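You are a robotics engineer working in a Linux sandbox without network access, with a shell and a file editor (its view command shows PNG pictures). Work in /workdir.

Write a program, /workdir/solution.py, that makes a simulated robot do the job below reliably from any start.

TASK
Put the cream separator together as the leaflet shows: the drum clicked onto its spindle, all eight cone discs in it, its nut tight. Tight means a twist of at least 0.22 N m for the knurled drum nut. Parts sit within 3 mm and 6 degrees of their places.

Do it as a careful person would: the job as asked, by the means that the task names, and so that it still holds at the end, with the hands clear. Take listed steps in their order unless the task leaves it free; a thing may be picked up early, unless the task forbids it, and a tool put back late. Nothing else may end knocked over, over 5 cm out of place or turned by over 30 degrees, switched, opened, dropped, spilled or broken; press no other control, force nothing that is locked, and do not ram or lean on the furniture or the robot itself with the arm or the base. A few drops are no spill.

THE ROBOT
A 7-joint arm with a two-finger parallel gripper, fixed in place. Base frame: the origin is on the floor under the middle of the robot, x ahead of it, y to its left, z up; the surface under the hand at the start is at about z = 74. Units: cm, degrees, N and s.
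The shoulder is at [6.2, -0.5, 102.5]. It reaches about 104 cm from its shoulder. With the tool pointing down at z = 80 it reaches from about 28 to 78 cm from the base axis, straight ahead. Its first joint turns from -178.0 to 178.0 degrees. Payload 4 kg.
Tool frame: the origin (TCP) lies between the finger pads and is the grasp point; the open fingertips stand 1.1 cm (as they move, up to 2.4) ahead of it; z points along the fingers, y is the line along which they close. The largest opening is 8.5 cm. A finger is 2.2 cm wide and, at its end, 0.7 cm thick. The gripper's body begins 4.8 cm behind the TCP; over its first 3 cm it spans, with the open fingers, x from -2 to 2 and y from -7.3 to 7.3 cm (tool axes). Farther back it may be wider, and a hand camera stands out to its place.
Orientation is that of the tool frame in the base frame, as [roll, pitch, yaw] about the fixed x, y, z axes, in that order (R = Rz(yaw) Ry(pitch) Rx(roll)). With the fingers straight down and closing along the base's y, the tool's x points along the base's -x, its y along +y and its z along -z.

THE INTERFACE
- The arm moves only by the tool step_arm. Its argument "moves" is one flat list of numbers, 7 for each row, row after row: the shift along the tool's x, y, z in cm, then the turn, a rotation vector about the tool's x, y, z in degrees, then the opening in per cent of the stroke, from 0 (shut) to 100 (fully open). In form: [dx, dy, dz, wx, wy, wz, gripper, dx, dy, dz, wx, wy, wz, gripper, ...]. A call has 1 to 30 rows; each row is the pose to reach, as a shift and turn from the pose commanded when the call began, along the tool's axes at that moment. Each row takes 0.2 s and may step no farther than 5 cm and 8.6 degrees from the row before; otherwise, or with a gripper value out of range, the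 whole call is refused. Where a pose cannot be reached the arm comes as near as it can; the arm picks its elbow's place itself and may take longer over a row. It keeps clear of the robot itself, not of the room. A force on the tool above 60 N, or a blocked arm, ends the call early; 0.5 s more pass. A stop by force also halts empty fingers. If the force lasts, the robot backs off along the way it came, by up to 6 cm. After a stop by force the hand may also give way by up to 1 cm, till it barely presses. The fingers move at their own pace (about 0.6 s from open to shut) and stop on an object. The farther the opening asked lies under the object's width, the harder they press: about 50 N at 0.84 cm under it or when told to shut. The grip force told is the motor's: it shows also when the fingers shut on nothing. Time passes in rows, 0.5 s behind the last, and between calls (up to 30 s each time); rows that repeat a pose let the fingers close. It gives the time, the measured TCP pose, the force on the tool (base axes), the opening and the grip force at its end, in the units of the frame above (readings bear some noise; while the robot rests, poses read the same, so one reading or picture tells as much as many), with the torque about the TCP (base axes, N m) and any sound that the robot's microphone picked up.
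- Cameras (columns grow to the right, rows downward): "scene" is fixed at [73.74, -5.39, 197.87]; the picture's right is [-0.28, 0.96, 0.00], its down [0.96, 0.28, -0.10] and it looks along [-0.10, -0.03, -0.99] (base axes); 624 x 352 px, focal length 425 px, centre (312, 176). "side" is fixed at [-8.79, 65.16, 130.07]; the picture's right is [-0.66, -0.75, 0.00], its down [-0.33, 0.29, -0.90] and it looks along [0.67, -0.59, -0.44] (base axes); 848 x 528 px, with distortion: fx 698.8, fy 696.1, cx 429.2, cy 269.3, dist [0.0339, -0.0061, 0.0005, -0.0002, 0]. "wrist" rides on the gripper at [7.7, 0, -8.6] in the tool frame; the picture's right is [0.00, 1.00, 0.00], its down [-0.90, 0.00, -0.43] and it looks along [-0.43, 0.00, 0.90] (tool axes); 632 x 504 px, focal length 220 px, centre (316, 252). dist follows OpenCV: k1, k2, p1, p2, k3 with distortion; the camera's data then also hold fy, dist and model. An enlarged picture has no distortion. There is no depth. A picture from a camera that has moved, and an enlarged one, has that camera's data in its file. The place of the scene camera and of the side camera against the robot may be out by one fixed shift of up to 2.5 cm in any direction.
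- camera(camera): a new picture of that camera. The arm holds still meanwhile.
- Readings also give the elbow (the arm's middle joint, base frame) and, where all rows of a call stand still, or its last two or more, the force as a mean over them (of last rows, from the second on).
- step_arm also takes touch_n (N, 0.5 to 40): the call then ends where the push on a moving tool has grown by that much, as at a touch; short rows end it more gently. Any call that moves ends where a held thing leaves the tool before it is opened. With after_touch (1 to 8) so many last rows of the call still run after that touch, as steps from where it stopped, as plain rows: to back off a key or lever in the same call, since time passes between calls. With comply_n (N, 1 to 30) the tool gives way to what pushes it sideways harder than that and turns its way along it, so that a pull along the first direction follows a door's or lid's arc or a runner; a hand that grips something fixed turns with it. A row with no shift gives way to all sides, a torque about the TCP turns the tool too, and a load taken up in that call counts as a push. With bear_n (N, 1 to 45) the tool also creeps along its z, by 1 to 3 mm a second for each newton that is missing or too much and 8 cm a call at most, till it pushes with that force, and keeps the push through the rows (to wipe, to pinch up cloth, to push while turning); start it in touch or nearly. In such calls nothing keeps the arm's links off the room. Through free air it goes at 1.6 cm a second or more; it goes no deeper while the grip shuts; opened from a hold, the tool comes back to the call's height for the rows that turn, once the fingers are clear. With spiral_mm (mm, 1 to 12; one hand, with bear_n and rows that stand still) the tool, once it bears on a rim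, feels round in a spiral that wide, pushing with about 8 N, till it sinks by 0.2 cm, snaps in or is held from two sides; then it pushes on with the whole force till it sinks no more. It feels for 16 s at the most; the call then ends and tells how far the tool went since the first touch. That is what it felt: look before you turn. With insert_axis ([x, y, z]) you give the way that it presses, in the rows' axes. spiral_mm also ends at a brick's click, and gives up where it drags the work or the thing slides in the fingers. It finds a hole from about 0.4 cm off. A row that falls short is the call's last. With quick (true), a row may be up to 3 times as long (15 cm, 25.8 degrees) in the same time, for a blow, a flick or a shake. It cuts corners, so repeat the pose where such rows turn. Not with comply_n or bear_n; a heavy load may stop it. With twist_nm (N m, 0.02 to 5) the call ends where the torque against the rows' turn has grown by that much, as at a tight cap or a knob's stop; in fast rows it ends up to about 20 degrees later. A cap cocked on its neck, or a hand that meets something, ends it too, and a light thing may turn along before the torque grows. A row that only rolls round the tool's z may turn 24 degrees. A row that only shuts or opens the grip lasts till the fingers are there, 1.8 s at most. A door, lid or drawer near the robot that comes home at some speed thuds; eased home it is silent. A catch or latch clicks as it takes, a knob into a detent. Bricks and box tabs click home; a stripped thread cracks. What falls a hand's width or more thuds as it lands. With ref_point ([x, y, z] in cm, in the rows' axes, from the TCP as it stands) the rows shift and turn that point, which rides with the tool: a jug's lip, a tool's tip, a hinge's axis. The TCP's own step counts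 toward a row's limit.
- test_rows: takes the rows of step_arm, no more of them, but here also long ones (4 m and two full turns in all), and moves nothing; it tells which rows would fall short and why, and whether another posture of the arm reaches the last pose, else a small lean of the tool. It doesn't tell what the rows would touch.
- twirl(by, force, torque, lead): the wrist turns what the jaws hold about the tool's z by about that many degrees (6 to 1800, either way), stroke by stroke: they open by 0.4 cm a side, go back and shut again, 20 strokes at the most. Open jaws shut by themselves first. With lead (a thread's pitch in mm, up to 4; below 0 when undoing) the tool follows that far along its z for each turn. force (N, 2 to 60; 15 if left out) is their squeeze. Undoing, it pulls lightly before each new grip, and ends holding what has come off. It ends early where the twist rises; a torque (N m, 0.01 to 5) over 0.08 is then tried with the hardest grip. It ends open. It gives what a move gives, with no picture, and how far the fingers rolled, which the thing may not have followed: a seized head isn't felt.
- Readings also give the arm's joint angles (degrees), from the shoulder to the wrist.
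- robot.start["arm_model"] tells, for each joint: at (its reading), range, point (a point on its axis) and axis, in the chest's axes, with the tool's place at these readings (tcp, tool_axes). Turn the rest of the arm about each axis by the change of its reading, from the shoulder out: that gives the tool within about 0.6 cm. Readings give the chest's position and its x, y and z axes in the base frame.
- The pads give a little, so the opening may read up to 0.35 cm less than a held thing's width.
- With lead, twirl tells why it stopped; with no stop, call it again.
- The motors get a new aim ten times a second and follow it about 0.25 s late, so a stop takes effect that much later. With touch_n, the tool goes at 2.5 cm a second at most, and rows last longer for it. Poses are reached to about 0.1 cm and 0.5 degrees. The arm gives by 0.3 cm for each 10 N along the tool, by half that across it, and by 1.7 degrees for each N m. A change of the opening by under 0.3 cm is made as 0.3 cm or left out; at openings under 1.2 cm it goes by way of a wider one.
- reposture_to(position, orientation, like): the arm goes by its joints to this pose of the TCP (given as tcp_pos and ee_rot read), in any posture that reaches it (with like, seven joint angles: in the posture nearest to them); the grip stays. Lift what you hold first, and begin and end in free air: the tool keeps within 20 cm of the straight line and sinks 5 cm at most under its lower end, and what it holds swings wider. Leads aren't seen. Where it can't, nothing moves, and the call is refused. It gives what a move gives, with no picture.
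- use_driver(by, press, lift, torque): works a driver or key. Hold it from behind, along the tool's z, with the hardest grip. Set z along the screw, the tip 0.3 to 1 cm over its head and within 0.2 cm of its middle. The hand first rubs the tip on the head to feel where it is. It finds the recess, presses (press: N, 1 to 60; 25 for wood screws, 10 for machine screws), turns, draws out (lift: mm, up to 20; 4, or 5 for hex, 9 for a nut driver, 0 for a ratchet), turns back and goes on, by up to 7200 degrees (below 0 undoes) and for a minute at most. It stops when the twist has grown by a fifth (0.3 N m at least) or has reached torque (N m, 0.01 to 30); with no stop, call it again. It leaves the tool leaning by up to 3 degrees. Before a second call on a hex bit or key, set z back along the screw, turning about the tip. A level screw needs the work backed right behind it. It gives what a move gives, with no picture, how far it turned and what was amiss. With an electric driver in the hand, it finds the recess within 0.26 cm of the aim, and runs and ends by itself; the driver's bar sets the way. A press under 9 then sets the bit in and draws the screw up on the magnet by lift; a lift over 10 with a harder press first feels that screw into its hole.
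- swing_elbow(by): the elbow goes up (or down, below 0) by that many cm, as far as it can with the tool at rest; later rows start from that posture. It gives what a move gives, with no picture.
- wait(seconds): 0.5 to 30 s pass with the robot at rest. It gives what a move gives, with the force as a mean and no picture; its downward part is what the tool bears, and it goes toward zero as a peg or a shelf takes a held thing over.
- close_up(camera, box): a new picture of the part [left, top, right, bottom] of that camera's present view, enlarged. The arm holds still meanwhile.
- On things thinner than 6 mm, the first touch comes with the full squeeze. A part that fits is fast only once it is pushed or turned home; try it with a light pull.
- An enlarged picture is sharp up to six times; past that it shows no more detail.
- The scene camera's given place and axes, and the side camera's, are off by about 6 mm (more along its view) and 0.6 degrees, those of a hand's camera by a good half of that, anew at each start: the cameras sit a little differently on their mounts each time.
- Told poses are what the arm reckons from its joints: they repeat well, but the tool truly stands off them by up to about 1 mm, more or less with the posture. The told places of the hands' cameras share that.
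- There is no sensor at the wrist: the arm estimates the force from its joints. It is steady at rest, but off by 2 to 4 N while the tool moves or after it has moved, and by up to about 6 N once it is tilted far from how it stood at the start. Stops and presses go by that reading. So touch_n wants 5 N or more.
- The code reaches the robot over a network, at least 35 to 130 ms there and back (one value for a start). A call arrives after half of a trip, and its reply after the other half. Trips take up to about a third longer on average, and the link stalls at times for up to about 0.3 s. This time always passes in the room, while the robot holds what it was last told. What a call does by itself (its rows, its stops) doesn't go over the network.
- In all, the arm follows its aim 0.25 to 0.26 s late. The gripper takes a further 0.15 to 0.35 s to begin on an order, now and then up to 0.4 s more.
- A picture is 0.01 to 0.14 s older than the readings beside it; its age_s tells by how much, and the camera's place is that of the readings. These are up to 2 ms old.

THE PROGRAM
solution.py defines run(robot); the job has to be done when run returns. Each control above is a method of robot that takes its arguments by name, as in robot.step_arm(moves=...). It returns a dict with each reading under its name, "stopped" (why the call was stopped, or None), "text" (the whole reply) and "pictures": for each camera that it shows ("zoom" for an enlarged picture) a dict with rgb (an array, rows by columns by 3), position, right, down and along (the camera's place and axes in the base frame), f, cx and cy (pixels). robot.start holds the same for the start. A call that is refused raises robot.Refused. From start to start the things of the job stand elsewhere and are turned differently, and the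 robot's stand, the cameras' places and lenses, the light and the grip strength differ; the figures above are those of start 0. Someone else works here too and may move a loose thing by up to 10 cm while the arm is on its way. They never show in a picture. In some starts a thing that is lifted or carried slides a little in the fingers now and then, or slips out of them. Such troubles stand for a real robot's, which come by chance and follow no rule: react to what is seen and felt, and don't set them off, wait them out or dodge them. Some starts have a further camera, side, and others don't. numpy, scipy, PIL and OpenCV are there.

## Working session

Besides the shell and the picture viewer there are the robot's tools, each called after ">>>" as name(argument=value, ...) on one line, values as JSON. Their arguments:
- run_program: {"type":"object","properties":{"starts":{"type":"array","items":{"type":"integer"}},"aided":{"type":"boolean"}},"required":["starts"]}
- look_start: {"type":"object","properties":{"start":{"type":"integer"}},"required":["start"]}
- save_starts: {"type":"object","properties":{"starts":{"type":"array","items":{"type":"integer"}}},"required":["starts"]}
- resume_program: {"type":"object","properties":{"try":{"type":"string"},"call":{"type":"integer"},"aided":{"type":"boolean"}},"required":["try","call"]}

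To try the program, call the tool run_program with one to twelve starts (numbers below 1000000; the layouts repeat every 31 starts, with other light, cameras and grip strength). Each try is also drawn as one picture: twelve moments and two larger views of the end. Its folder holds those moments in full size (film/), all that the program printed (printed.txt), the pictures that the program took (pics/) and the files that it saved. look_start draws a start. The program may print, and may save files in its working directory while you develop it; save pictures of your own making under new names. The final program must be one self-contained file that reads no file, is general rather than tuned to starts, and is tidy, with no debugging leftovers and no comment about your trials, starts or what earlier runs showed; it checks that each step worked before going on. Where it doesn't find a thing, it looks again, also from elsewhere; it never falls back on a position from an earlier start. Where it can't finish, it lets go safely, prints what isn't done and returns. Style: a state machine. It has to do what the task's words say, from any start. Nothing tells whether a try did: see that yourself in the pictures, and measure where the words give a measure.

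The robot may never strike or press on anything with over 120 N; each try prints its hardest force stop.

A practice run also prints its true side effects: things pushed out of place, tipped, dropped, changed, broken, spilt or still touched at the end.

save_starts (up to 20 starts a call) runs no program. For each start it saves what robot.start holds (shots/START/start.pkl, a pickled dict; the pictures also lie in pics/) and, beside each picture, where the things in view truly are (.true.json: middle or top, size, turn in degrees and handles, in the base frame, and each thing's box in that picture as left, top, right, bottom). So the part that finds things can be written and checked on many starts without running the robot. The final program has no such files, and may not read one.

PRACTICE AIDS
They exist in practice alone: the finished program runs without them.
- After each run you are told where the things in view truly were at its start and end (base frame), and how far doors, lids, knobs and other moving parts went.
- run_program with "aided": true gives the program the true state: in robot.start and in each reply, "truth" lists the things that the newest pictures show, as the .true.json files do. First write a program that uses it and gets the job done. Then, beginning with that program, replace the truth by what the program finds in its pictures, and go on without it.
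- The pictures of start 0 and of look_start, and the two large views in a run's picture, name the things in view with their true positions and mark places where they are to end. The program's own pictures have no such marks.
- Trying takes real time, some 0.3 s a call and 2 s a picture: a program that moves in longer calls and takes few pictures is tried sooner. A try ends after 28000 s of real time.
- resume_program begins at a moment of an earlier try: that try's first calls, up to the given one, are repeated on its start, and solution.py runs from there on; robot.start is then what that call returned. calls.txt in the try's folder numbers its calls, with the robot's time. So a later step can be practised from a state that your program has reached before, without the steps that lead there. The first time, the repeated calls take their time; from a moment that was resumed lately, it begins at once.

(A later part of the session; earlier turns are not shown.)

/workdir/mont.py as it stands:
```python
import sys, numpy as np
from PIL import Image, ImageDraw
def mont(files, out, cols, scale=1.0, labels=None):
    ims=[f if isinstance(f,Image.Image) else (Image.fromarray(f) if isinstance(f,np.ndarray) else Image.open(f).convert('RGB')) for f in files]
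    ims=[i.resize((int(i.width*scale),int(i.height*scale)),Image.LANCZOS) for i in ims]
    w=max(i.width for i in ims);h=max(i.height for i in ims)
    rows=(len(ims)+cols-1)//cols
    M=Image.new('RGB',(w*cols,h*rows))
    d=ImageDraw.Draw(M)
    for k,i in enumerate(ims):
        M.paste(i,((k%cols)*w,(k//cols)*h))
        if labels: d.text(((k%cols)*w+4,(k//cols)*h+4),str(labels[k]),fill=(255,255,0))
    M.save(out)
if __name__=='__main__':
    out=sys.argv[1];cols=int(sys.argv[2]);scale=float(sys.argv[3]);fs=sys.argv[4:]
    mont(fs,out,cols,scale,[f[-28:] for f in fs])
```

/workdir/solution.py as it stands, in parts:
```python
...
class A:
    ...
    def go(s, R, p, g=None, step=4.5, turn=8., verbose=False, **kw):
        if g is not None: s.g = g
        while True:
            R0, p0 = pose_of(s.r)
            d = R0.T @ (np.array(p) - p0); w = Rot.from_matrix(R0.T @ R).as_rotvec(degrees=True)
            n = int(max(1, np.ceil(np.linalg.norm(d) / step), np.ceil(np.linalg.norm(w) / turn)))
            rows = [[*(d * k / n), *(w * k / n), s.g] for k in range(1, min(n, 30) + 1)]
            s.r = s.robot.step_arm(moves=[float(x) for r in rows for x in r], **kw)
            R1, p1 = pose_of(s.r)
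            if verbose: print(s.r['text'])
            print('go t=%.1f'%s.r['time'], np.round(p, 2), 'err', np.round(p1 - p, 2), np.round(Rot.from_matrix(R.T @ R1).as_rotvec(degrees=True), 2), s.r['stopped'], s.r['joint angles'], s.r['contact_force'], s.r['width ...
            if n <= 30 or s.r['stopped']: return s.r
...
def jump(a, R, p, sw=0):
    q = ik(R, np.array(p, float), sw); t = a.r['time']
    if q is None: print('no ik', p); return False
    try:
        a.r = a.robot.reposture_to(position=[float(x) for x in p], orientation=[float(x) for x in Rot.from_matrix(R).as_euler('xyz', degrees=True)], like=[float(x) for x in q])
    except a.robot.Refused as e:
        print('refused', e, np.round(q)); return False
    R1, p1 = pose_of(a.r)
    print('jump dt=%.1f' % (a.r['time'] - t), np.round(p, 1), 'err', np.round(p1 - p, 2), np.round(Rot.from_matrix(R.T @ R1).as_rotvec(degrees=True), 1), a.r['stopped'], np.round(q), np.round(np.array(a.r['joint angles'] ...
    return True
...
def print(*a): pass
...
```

View /workdir/v/a.png

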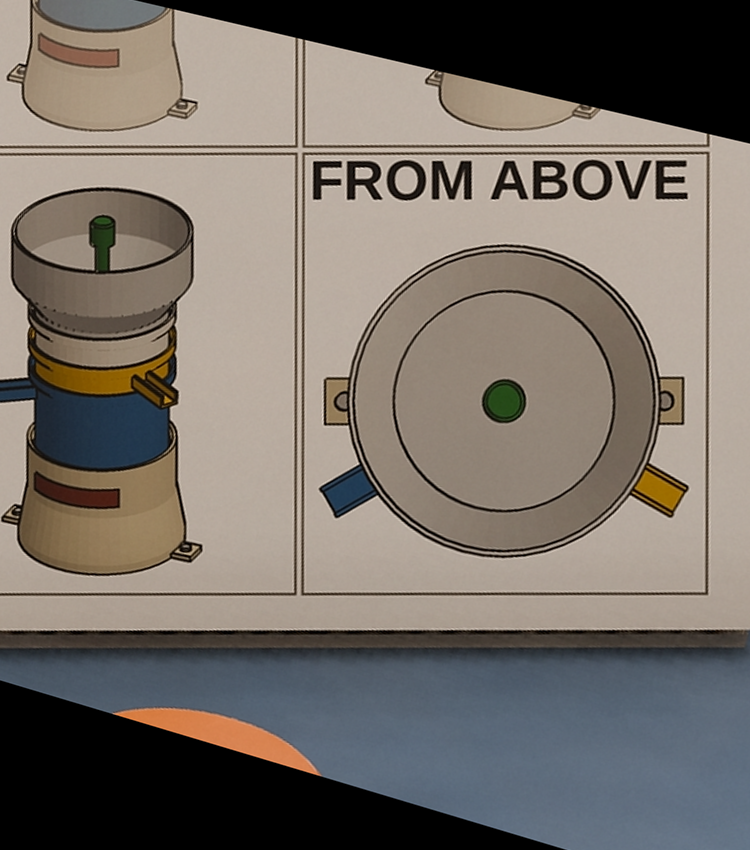

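```bash
cd /workdir
cat > src/p1_shapes.py <<'E'
"""Assembles the cream separator as its leaflet shows.

Every part is a body of revolution. The hand camera finds the parts by their round edges, measures
how each one sits in the fingers and checks where it ends up. Units: cm, degrees, N.
"""
import itertools
from dataclasses import dataclass, field, replace

import cv2
import numpy as np
from scipy import ndimage
from scipy.spatial.transform import Rotation

TABLE = 74.0
UP = np.array([0.0, 0.0, 1.0])
DOWN = np.diag([-1.0, 1.0, -1.0])


class Setback(Exception):
    """A step did not work; it may be tried again."""


# ---------------------------------------------------------------- geometry

def about_z(angle):
    c, s = np.cos(np.radians(angle)), np.sin(np.radians(angle))
    return np.array([[c, -s, 0], [s, c, 0], [0, 0, 1.0]])


def about_y(angle):
    c, s = np.cos(np.radians(angle)), np.sin(np.radians(angle))
    return np.array([[c, 0, s], [0, 1.0, 0], [-s, 0, c]])


def turn(vector):
    return Rotation.from_rotvec(vector, degrees=True).as_matrix()


def turn_vector(matrix):
    return Rotation.from_matrix(matrix).as_rotvec(degrees=True)


def unit(vector):
    return vector / np.maximum(np.linalg.norm(vector, axis=-1, keepdims=True), 1e-9)


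def wrap(angle):
    return (angle + 180.0) % 360.0 - 180.0


def bearing(vector):
    return np.degrees(np.arctan2(vector[1], vector[0]))


def angle_between(a, b):
    return np.degrees(np.arccos(np.clip(a @ b, -1, 1)))


def swing(a, b):
    """The shortest turn that takes direction a to direction b."""
    return turn(unit(np.cross(a, b)) * angle_between(a, b))


def circle(radius, height, angles):
    angles = np.radians(angles)
    return np.stack([radius * np.cos(angles), radius * np.sin(angles), np.full(len(angles), height)], 1)


@dataclass(frozen=True, eq=False)
class Pose:
    R: np.ndarray
    p: np.ndarray

    def __mul__(self, other):
        return Pose(self.R @ other.R, self.R @ other.p + self.p)

    @property
    def axis(self):
        return self.R[:, 2]

    @property
    def tilt(self):
        return angle_between(self.axis, UP)

    def inverse(self):
        return Pose(self.R.T, -self.R.T @ self.p)

    def to_world(self, points):
        return np.asarray(points) @ self.R.T + self.p

    def to_local(self, points):
        return (np.asarray(points) - self.p) @ self.R

    def shifted(self, shift):
        return Pose(self.R, self.p + shift)

    def raised(self, height):
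        return self.shifted(height * UP)

    def spun(self, angle):
        return Pose(self.R @ about_z(angle), self.p)

    def gap(self, other):
        """Distance and angle to another pose."""
        return np.linalg.norm(other.p - self.p), np.linalg.norm(turn_vector(self.R.T @ other.R))

    def toward(self, other, share):
        return Pose(self.R @ turn(share * turn_vector(self.R.T @ other.R)), self.p + share * (other.p - self.p))


def upright(x, y, z, yaw=0.0):
    return Pose(about_z(yaw), np.array([x, y, z], float))


# ---------------------------------------------------------------- the parts

@dataclass(eq=False)
class Shape:
    """A body of revolution, in (radius, height) pairs from the middle of its foot."""
    name: str
    outline: list                                  # its section
    marks: list = field(default_factory=list)      # the round edges that show best from above
    rims: list = field(default_factory=list)       # further round edges
    flanks: list = field(default_factory=list)     # straight sides, whose silhouettes show
    colour: str = 'steel'
    patch: tuple = (0.0, 0.0)                      # a circle that shows the colour

    CELL = 0.04
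    BORDER = 3.0

    def __post_init__(self):
        section = np.array(self.outline, float)
        self.radius, self.height = section.max(0)
        cells = np.zeros((int((self.height + 2 * self.BORDER) / self.CELL),
                          int((self.radius + self.BORDER) / self.CELL)), np.uint8)
        cv2.fillPoly(cells, [np.round((section + [0, self.BORDER]) / self.CELL).astype(np.int32)], 1)
        self.field = self.CELL * (ndimage.distance_transform_edt(cells == 0) - ndimage.distance_transform_edt(cells))
        self.skin = np.concatenate([circle(r, z, np.arange(0, 360, 30 if r > 2 else 90)) for r, z in self.hull()])

    def hull(self):
        """Points along the outer side of the section, 2 cm apart at most."""
        corners = cv2.convexHull(np.float32(self.outline))[:, 0]
        return [a + (b - a) * share for a, b in zip(corners, np.roll(corners, -1, 0))
                for share in np.arange(0, 1, 1 / np.ceil(np.linalg.norm(b - a) / 2))]

    def distance(self, points):
        """Signed distance of points, given in the part's frame, from its surface."""
        rows = (points[..., 2] + self.BORDER) / self.CELL
        cols = np.hypot(points[..., 0], points[..., 1]) / self.CELL
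        near_rows = np.clip(rows, 0, self.field.shape[0] - 1)
        near_cols = np.minimum(cols, self.field.shape[1] - 1)
        beyond = self.CELL * np.hypot(rows - near_rows, cols - near_cols)
        return self.field[np.rint(near_rows).astype(int), np.rint(near_cols).astype(int)] + 0.9 * beyond


def post(name, radius, height):
    return Shape(name, [(0, 0), (radius, 0), (radius, height), (0, height)])


def seat_lip(top):
    """The stepped rim of a stacking part, from its outer wall over to its inner wall."""
    return [(6.05, top - 0.9), (6.72, top - 0.9), (6.72, top), (6.42, top), (6.26, top - 0.28),
            (6.26, top - 0.8), (5.7, top - 0.8)]


def cone_disc(top):
    return [(0.86, top), (1.24, top), (1.38, top - 0.14), (1.38, 1.72), (2.72, 0.35), (2.72, 0), (2.3, 0), (0.86, 1.5)]


HOUSING = Shape(
    'housing',
    [(0, 0), (7.55, 0), (7.55, 1), (6.8, 6), (6.8, 10.32), (6.42, 10.32), (6.26, 10.05), (6.26, 9.5), (5.6, 9.5),
     (5.6, 6), (1.1, 6), (1.1, 6.28), (0.5, 6.28), (0.5, 7.72), (0.36, 7.86), (0, 7.86)],
    marks=[(6.8, 10.32), (5.6, 9.5), (1.1, 6.28)], rims=[(0.36, 7.86)], colour='ivory', patch=(5.9, 9.5))
DRUM = Shape(
    'drum base',
    [(0, 1.9), (0.55, 1.9), (0.55, 0), (1.35, 0), (1.35, 1.8), (3.15, 1.8), (3.15, 0), (3.55, 0), (3.55, 2.2),
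     (2.8, 2.2), (2.8, 2.6), (2.3, 2.6), (1.2, 4.4), (0.78, 4.4), (0.78, 11.7), (0.55, 12), (0.55, 12.65),
     (0.4, 12.8), (0, 12.8)],
    marks=[(3.55, 2.2), (2.8, 2.6), (2.3, 2.6), (1.2, 4.4)], rims=[(3.55, 0), (0.4, 12.8)],
    flanks=[((3.55, 0), (3.55, 2.2)), ((2.3, 2.6), (1.2, 4.4)), ((0.78, 4.4), (0.78, 11.7))], patch=(3.2, 2.2))
RING = Shape(
    'rubber ring', [(2.98, 0), (3.55, 0), (3.55, 0.5), (2.98, 0.5)],
    marks=[(3.55, 0.5), (2.98, 0.5)], rims=[(3.55, 0), (2.98, 0)], colour='red', patch=(3.27, 0.5))
DISC = Shape(
    'cone disc', cone_disc(2.2),
    marks=[(0.86, 2.2), (1.26, 2.18), (2.72, 0.35)], rims=[(2.72, 0)], flanks=[((2.72, 0.35), (1.38, 1.72))],
    patch=(1.9, 1.2))
NECKED = Shape(
    'necked disc', cone_disc(3.7),
    marks=[(0.86, 3.7), (1.26, 3.68), (2.72, 0.33)], rims=[(2.72, 0)],
    flanks=[((2.72, 0.35), (1.38, 1.72)), ((1.38, 1.72), (1.38, 3.56))], colour='red', patch=(2.1, 1.0))
HOOD = Shape(
    'drum hood', [(3.1, 0), (3.4, 0), (3.4, 5.3), (1.8, 7.48), (1.8, 8.8), (1.48, 8.8), (1.48, 7.2), (3.1, 5.1)],
    marks=[(1.8, 8.8), (1.48, 8.8), (3.4, 5.3)], rims=[(1.8, 7.48), (3.4, 0)],
    flanks=[((3.4, 0), (3.4, 5.3)), ((3.4, 5.3), (1.8, 7.48))], patch=(1.64, 8.8))
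NUT = Shape(
    'drum nut', [(0.64, 0), (1.9, 0), (1.9, 1.28), (0.64, 1.28)],
    marks=[(1.9, 1.28), (0.64, 1.28)], rims=[(1.9, 0), (0.64, 0)], colour='brass', patch=(1.3, 1.28))
MILK = Shape(
    'milk spout', [(5.7, 0), (6.05, 0)] + seat_lip(8.4) + [(5.7, 5.5), (2.28, 7.4), (2.28, 7.1), (5.7, 5.2)],
    marks=[(6.72, 8.4), (5.7, 7.6), (2.28, 7.4)], rims=[(6.05, 0)], flanks=[((6.05, 0), (6.05, 7.5))],
    colour='blue', patch=(3.6, 6.7))
CREAM = Shape(
    'cream spout', [(2.28, 0), (6.05, 0)] + seat_lip(3.6) + [(5.7, 0.3), (2.28, 0.3)],
    marks=[(6.72, 3.6), (5.7, 2.8), (2.28, 0.28)], rims=[(6.05, 0)], colour='yellow', patch=(3.6, 0.3))
CHAMBER = Shape(
    'float chamber',
    [(0, 0), (6.05, 0)] + seat_lip(3.8) + [(5.7, 0.3), (2.94, 0.3), (2.94, 1), (2.66, 1), (2.66, 0.3), (0, 0.3)],
    marks=[(6.72, 3.8), (6.08, 3.02), (2.94, 1)], rims=[(2.66, 1), (6.05, 0)], colour='white', patch=(4.0, 0.3))
FLOAT = Shape(
    'float', [(0, 0), (2.2, 0), (2.4, 0.2), (2.4, 2), (2.2, 2.2), (0, 2.2)],
    marks=[(2.4, 2.0)], rims=[(2.2, 2.2), (2.4, 0.2)], flanks=[((2.4, 0.2), (2.4, 2))],
    colour='orange', patch=(1.2, 2.2))
TANK = Shape(
    'milk tank',
    [(0, 0), (6.05, 0), (6.05, 1.1), (8.15, 3.85), (8.15, 8.5), (7.9, 8.5), (7.9, 3.9), (5.7, 1.1), (5.7, 0.3),
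     (0.9, 0.3), (0.9, 1.8), (0.75, 1.9), (0.6, 1.8), (0.6, 0.3), (0, 0.3)],
    marks=[(8.15, 8.45), (7.9, 8.5), (0.8, 1.85)], rims=[(8.15, 3.85)], colour='white', patch=(3.0, 0.3))
PLUG = Shape(
    'plug', [(0, 0), (0.4, 0), (0.52, 0.2), (0.52, 7), (1.1, 7), (1.1, 9.02), (0.9, 9.2), (0, 9.2)],
    marks=[(1.1, 9.02)], rims=[(0.9, 9.2), (1.1, 7)], flanks=[((1.1, 7), (1.1, 9.02)), ((0.52, 2.4), (0.52, 7))],
    colour='green', patch=(0.45, 9.2))

# The heights over the table at which the parts stand on the board.
BOARD_TOP = 0.8
ON_BOARD = {RING: 1.8, DISC: 2.0, NECKED: 2.0, PLUG: BOARD_TOP}


@dataclass(eq=False)
class Body:
    """A part in a place. A spout's channel and the housing's label lie along its x."""
    shape: Shape
    pose: Pose

    @property
    def middle(self):
        return self.pose.to_world([0, 0, self.shape.height / 2])

    @property
    def top(self):
        return self.pose.to_world(self.shape.skin)[:, 2].max()

    def distance(self, points):
        return self.shape.distance(self.pose.to_local(points))


# ---------------------------------------------------------------- the hand

FULL_OPENING = 8.52


def fingertip(opening):
    """How far the fingertips stand ahead of the TCP."""
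    return np.sqrt(5.75 ** 2 - (3.7 - (FULL_OPENING - opening) / 2) ** 2) - 3.3


def hand_balls(opening):
    """The fingers and the rest of the hand, as two arrays of balls (x, y, z, radius) in the tool frame."""
    tip, half = fingertip(opening), opening / 2
    crank = np.radians(40.06 - 6.9) - np.arcsin((half - 0.56) / 5.75)
    crank_end = np.array([3.06 + 3.17 * np.cos(crank), -8.35 + 3.17 * np.sin(crank)])
    knuckle, heel = np.array([half + 2.3, tip - 5.0]), np.array([half + 0.76, tip - 4.45])
    fingers, rest = [], []
    for side in (-1, 1):
        for x, back in itertools.product((-0.75, 0, 0.75), (0.35, 1.0, 1.7, 2.4, 3.1)):
            fingers.append((x, side * (half + 0.35), tip - back, 0.35))
            fingers.append((x, side * (half + 0.3 + 0.2 * back), tip - back, 0.35))
        for a, b, wide, radius in ((crank_end, knuckle, 0.6, 0.75), (knuckle, heel, 0.6, 0.75),
                                   (heel, np.array([1.32, -7.75]), 1.35, 0.55)):
            for x, (y, z) in itertools.product((-wide, wide), np.linspace(a, b, 5)):
                rest.append((x, side * y, z, radius))
    rest += [(0, y, -6.4, 1.6) for y in (-1.5, 0, 1.5)]
    rest += [(*point, 1.3) for point in circle(2.6, -9.1, np.arange(0, 360, 45))]
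    rest += [(0, 0, z, 4.2) for z in np.arange(-12.5, -29, -3)] + [(0, y, -31, 4.6) for y in (-2, 2)]
    rest += [(-4.4, y, z, 1.4) for y in (-0.7, 0.7) for z in (-9.5, -11, -12.5)]
    rest += [(8.5, 0, -9.9, 2.1), (5.6, 0, -11.6, 0.9)] + [(6.4, y, -16, 2.0) for y in (-3, 0, 3)]
    return np.array(fingers), np.array(rest)
E
cat > src/p2_vision.py <<'E'


# ---------------------------------------------------------------- pictures

def told_camera(data):
    left, _, right = np.linalg.svd(np.array([data['right'], data['down'], data['along']], float).T)
    return Pose(left @ right, np.array(data['position'], float))


def tool_pose(reply):
    return Pose(Rotation.from_euler('xyz', reply['ee_rot'], degrees=True).as_matrix(), np.array(reply['tcp_pos'], float))


class Mount:
    """Where the hand camera sits on the tool: as told, and how far it truly stands off that."""

    def __init__(self, start):
        self.told = tool_pose(start).inverse() * told_camera(start['pictures']['wrist'])
        self.error = Pose(np.eye(3), np.zeros(3))

    @property
    def pose(self):
        return self.told * self.error


class Picture:
    """A picture of the hand camera."""

    def __init__(self, data, mount, opening):
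        self.mount = mount
        self.hand = told_camera(data) * mount.told.inverse()
        self.rgb = np.asarray(data['rgb'])[..., :3]
        self.smooth = cv2.GaussianBlur(self.rgb.astype(np.float32), (0, 0), 1.0)
        self.f = data['f']
        self.centre = np.array([data['cx'], data['cy']]) - 0.5
        self.size = np.array(self.rgb.shape[1::-1])
        self.free = self.free_of_hand(opening)

    @property
    def camera(self):
        return self.hand * self.mount.pose

    def pixels(self, seen):
        return self.centre + self.f * seen[..., :2] / np.maximum(seen[..., 2:], 0.1)

    def project(self, points):
        return self.pixels(self.camera.to_local(points))

    def free_of_hand(self, opening):
        """The mask of the pixels that the fingers leave free."""
        free = np.ones(self.rgb.shape[:2], np.uint8)
        balls = np.concatenate(hand_balls(opening))
        balls = balls[balls[:, 2] > -8]
        seen = self.mount.pose.to_local(balls[:, :3])
        for pixel, depth, radius in zip(self.pixels(seen), seen[:, 2], balls[:, 3]):
            if depth > 1:
                cv2.circle(free, tuple(int(v) for v in pixel), int(self.f * (radius + 0.22) / depth) + 1, 0, -1)
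        free[:3], free[-3:], free[:, :3], free[:, -3:] = 0, 0, 0, 0
        return free

    def shows(self, pixels):
        return self.lookup(self.free, pixels) > 0

    def lookup(self, image, pixels):
        at = np.clip(np.rint(pixels), 0, self.size - 1).astype(int)
        return image[at[..., 1], at[..., 0]]

    def sample(self, pixels):
        """Colours at a two-dimensional array of pixel positions."""
        pixels = pixels.astype(np.float32)
        return cv2.remap(self.smooth, pixels[..., 0], pixels[..., 1], cv2.INTER_LINEAR, borderMode=cv2.BORDER_REPLICATE)

    def unhidden(self, points, bodies):
        """Which of the points are in view, with the bodies in the way."""
        seen = self.shows(self.project(points))
        rays = points[:, None] + unit(self.camera.p - points)[:, None] * (0.2 * 1.09 ** np.arange(52))[:, None]
        for body in bodies:
            if np.linalg.norm(rays[::4, ::4] - body.middle, axis=2).min() < body.shape.radius + body.shape.height:
                seen &= body.distance(rays).min(1) > -0.07
        return seen


def edge_field(image, floor):
    """Edge strength (0 to 1) and direction, as the cosine and sine of twice its angle."""
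    gx, gy = (cv2.Sobel(image, cv2.CV_32F, *order, scale=0.125) for order in ((1, 0), (0, 1)))
    xx, yy, xy = (gx * gx).sum(2), (gy * gy).sum(2), (gx * gy).sum(2)
    total = xx + yy + floor ** 2
    return (xx - yy) / total, 2 * xy / total


def model_edges(body, eye, spacing=0.25):
    """Points on a body's round edges and silhouettes as seen from the point eye, and their directions."""
    shape, points, directions = body.shape, [], []
    for radius, height in shape.marks + shape.rims:
        count = int(np.clip(2 * np.pi * radius / spacing, 20, 80))
        angles = np.arange(count) * 360 / count
        points.append(circle(radius, height, angles))
        directions.append(circle(1, 0, angles + 90))
    local = body.pose.to_local(eye)
    for (r0, z0), (r1, z1) in shape.flanks:
        cosine = (r0 + (r1 - r0) * (local[2] - z0) / (z1 - z0)) / max(np.hypot(*local[:2]), 1e-6)
        if abs(cosine) < 0.95:
            sides = bearing(local) + np.degrees(np.arccos(cosine)) * np.array([-1, 1])
            for a, b in zip(circle(r0, z0, sides), circle(r1, z1, sides)):
                shares = np.linspace(0.1, 0.9, max(3, int((z1 - z0) / spacing)))
                points.append(a + shares[:, None] * (b - a))
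                directions.append(np.tile(unit(b - a), (len(shares), 1)))
    return body.pose.to_world(np.concatenate(points)), np.concatenate(directions) @ body.pose.R.T


def visible_edges(picture, body, others=(), spacing=0.25):
    """The model's edge points that are in view, with their normals in the picture."""
    points, directions = model_edges(body, picture.camera.p, spacing)
    seen = picture.unhidden(points, [body, *others])
    points, directions = points[seen], directions[seen]
    along = unit(picture.project(points + 0.01 * directions) - picture.project(points))
    return points, along[:, ::-1] * [1, -1]


def find_edges(picture, points, normals, reach):
    """The offset in pixels of the likeliest edge along each normal, and its weight (0 to 1)."""
    steps = np.arange(-np.ceil(reach) - 2, np.ceil(reach) + 2.1, 0.5)
    lines = picture.project(points)[:, None] + steps[:, None] * normals[:, None]
    aside = 1.5 * (normals[:, ::-1] * [1, -1])[:, None]
    colours = (picture.sample(lines - aside) + picture.sample(lines) + picture.sample(lines + aside)) / 3
    slope = np.linalg.norm(colours[:, 2:] - colours[:, :-2], axis=2)
    before, here, after = slope[:, :-2], slope[:, 1:-1], slope[:, 2:]
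    peak = (here >= before) & (here > after) & (here > 1.5)
    strength = here / (here + 6)
    best = np.argmax(peak * strength * np.exp(-(steps[2:-2] / (reach + 1)) ** 2), axis=1)
    at = np.arange(len(points)), best
    fine = 0.25 * (before[at] - after[at]) / np.minimum(before[at] - 2 * here[at] + after[at], -1e-6)
    return steps[2:-2][best] + np.clip(fine, -0.25, 0.25), peak[at] * strength[at]


@dataclass
class Fit:
    body: Body
    support: float      # the share of the model's edges that the pictures bear out
    count: int          # how many edge points were in view


def fit(body, pictures, slack, others=(), reach=0.4, free_mount=False):
    """Moves a body until its edges lie on those of the pictures.

    slack tells how far it may be off: along its x, y and z, and about its x and y.
    With free_mount the camera's place on the tool is corrected as well.
    """
    first, mount = body.pose, pictures[0].mount
    pivot = Pose(np.eye(3), np.array([0, 0, np.mean([z for _, z in body.shape.marks])]))
    first_error = mount.error
    spread = np.array([*slack, *([0.5] * 3 + [0.6] * 3 if free_mount else [])], float)

    def poses(state):
        pose = first * pivot * Pose(turn([*state[3:5], 0]), state[:3]) * pivot.inverse()
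        return pose, first_error * Pose(turn(state[8:]), state[5:8]) if free_mount else first_error

    state, support, count = np.zeros(len(spread)), 0.0, 0
    for width in np.geomspace(reach, 0.05, 6):
        pose, mount.error = poses(state)
        body = Body(body.shape, pose)
        found = []
        for picture in pictures:
            points, normals = visible_edges(picture, body, others)
            if len(points) >= 8:
                scale = picture.f / picture.camera.to_local(body.middle)[2]
                offsets, weights = find_edges(picture, points, normals, max(2.0, width * scale))
                targets = picture.project(points) + offsets[:, None] * normals
                found.append((picture, pose.to_local(points), normals, targets, weights, max(scale, 15.0)))
        if not found:
            return Fit(body, 0.0, 0)

        def misses(trial):
            trial_pose, error = poses(trial)
            return np.concatenate([
                ((picture.pixels((picture.hand * mount.told * error).to_local(trial_pose.to_world(local))) - targets)
                 * normals).sum(1) / scale for picture, local, normals, targets, _, scale in found])

        weights = np.concatenate([entry[4] for entry in found])
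        for _ in range(3):
            miss = misses(state)
            slopes = np.stack([(misses(state + step) - miss) / 1e-3 for step in 1e-3 * np.eye(len(state))], 1)
            trust = weights / (1 + (miss / (0.5 * width)) ** 2) / (0.1 + width) ** 2
            state -= np.linalg.solve(slopes.T @ (trust[:, None] * slopes) + np.diag(spread ** -2),
                                     slopes.T @ (trust * miss) + state / spread ** 2)
        support, count = np.mean((np.abs(misses(state)) < 0.06) & (weights > 0.25)), len(weights)
    pose, mount.error = poses(state)
    return Fit(Body(body.shape, pose), support, count)


def best_shift(body, pictures, shifts, others=(), blur=0.12):
    """Of the given shifts of a body, the one at which its edges show best, and its score (0 to 1)."""
    total, count = np.zeros(len(shifts)), 0
    for picture in pictures:
        points, normals = visible_edges(picture, body, others, spacing=0.5)
        if len(points) < 8:
            continue
        cosine, sine = blurred_field(picture, blur * picture.f / picture.camera.to_local(body.middle)[2])
        pixels = picture.project(points + shifts[:, None])
        nx, ny = normals.T
        agreement = picture.lookup(cosine, pixels) * (nx * nx - ny * ny) + picture.lookup(sine, pixels) * 2 * nx * ny
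        total, count = total + agreement.sum(1), count + len(points)
    best = np.argmax(total)
    return Body(body.shape, body.pose.shifted(shifts[best])), total[best] / max(count, 1)


def blurred_field(picture, width):
    """The picture's edge field, spread over so many pixels."""
    width = max(1, int(round(width)))
    cache = picture.__dict__.setdefault('fields', {})
    if width not in cache:
        parts = edge_field(picture.smooth, 3.0)
        cache[width] = [cv2.GaussianBlur(part, (0, 0), width) * picture.free * max(1.0, width / 2) for part in parts]
    return cache[width]


def level_shifts(reach, step):
    steps = np.arange(-reach, reach + step / 2, step)
    return np.array([(x, y, 0.0) for x in steps for y in steps if np.hypot(x, y) <= reach + step / 2])
E
cat > dev.py <<'E'
import glob, pickle, json, time
from PIL import Image
from mont import mont
def load(parts='123456'):
    src=''.join(open(f).read() for f in sorted(glob.glob('/workdir/src/p[%s]*.py'%parts)))
    open('/tmp/sol_dev.py','w').write(src)
    import importlib.util,sys
    sp=importlib.util.spec_from_file_location('sol_dev','/tmp/sol_dev.py'); m=importlib.util.module_from_spec(sp); sys.modules['sol_dev']=m; sp.loader.exec_module(m); return m
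import numpy as np, cv2
def start(i): return pickle.load(open(f'/workdir/shots/{i%31}/start.pkl','rb'))
def pic(S,path,mount,w=None):
    p=pickle.load(open(path+'.pkl','rb')); p['rgb']=np.array(Image.open(path+'.png').convert('RGB'))
    return S.Picture(p,mount,p['width'] if w is None else w)
def ovs(S,i):
    m=S.Mount(start(i)); d=glob.glob(f'/workdir/runs/00[67]_start{i}')[0]
    return [pic(S,f'{d}/ov{k}',m) for k in range(3)]
def truth(i):
    T={}
    for c in ('scene','side','wrist'):
        for t in json.load(open(f'/workdir/shots/{i%31}/pics/000_{c}.true.json'))['things']: T[(t['name'],tuple(t['centre']))]=t
    return list(T.values())
def overlay(S,p,bodies,others=(),k=1,img=None,col=(255,0,255)):
    if img is None:
        img=cv2.resize(p.rgb,None,fx=k,fy=k,interpolation=cv2.INTER_CUBIC).copy()
        e=cv2.morphologyEx(cv2.resize(p.free,None,fx=k,fy=k),cv2.MORPH_GRADIENT,np.ones((2,2)))>0; img[e]=(0,255,255)
    for b in bodies:
        pts,_=S.visible_edges(p,b,[o for o in others if o is not b])
        for u in p.project(pts): cv2.circle(img,tuple(int(round(x)) for x in (u+.5)*k-.5),1,col,-1)
    return img
E
cat > t1.py <<'E'
from dev import *
S=load('12')
import itertools
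m=S.Mount(start(0)); print(m.told.p, m.told.R)
ps=[pic(S,f'runs/005_start0/hous{k}',m) for k in range(14)]
def cal(idx):
    m.error=S.Pose(np.eye(3),np.zeros(3)); t=time.time()
    f=S.fit(S.Body(S.HOUSING,S.upright(58.3,-2.7,74)),[ps[k] for k in idx],(1,1,.1,.01,.01),reach=.8,free_mount=True)
    print(idx,np.round(f.body.pose.p,3),'%.2f'%f.support,f.count,np.round(m.error.p,3),np.round(S.turn_vector(m.error.R),2),'%.1fs'%(time.time()-t))
for idx in ([0,3,5,8],[0,3,5,10],[1,2,4,7,9],[13,3,5,7,9],[0,12,4,10,6],list(range(14))): cal(idx)
# drum
a=np.load('drumax.npy'); ax=S.unit(a[1]-a[0])
b=S.Body(S.DRUM,S.Pose(S.swing(S.UP,ax),a[0]-4.4*ax)); H=S.Body(S.HOUSING,S.upright(58.46,-2.91,74.09))
ds=[pic(S,f'runs/005_start0/drum{k}',m) for k in range(4)]+[pic(S,f'runs/004_start0/drum{k}',m) for k in range(2)]
f=S.fit(b,ds,(1,1,1,10,10),[H]); print(f.support,f.body.pose.p,f.body.pose.tilt,f.body.pose.to_world(S.DRUM.skin)[:,2].min())
ims=[overlay(S,p,[f.body],[H]) for p in ds[:2]+ds[3:5]]
for w in (100,0): ims.append(overlay(S,pic(S,f'runs/005_start0/w{w}',m),[]))
mont(ims,'v/a.png',3,.9)
E
python3 t1.py
```

```text
[ 7.62 -0.05 -8.68] [[-1.20892664e-03 -9.02592162e-01 -4.30494980e-01]
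 [ 9.99997505e-01 -2.82581990e-04 -2.21574556e-03]
 [ 1.87826445e-03 -4.30496585e-01  9.02590252e-01]]
[0, 3, 5, 8] [58.463 -2.919 73.992] 0.97 828 [-0.113 -0.066 -0.298] [-0.    0.01 -0.03] 0.1s
[0, 3, 5, 10] [58.455 -2.911 74.094] 0.97 824 [-0.14  -0.046 -0.387] [-0.07  0.09 -0.03] 0.1s
[1, 2, 4, 7, 9] [58.459 -2.899 74.099] 0.99 1031 [-0.088 -0.032 -0.375] [-0.02 -0.06 -0.03] 0.1s
[13, 3, 5, 7, 9] [58.467 -2.911 74.082] 0.97 1031 [-0.134 -0.007 -0.366] [0.02 0.04 0.02] 0.1s
[0, 12, 4, 10, 6] [58.449 -2.917 74.066] 0.97 1027 [-0.083 -0.035 -0.343] [ 0.01 -0.07 -0.07] 0.1s
[0, 1, 2, 3, 4, 5, 6, 7, 8, 9, 10, 11, 12, 13] [58.458 -2.911 74.093] 0.96 2886 [-0.094 -0.022 -0.37 ] [ 0.01 -0.04 -0.09] 0.2s
0.8221216041397154 [ 58.91849541 -21.64084963  78.22499047] 106.83338695115125 74.05748281196645
```

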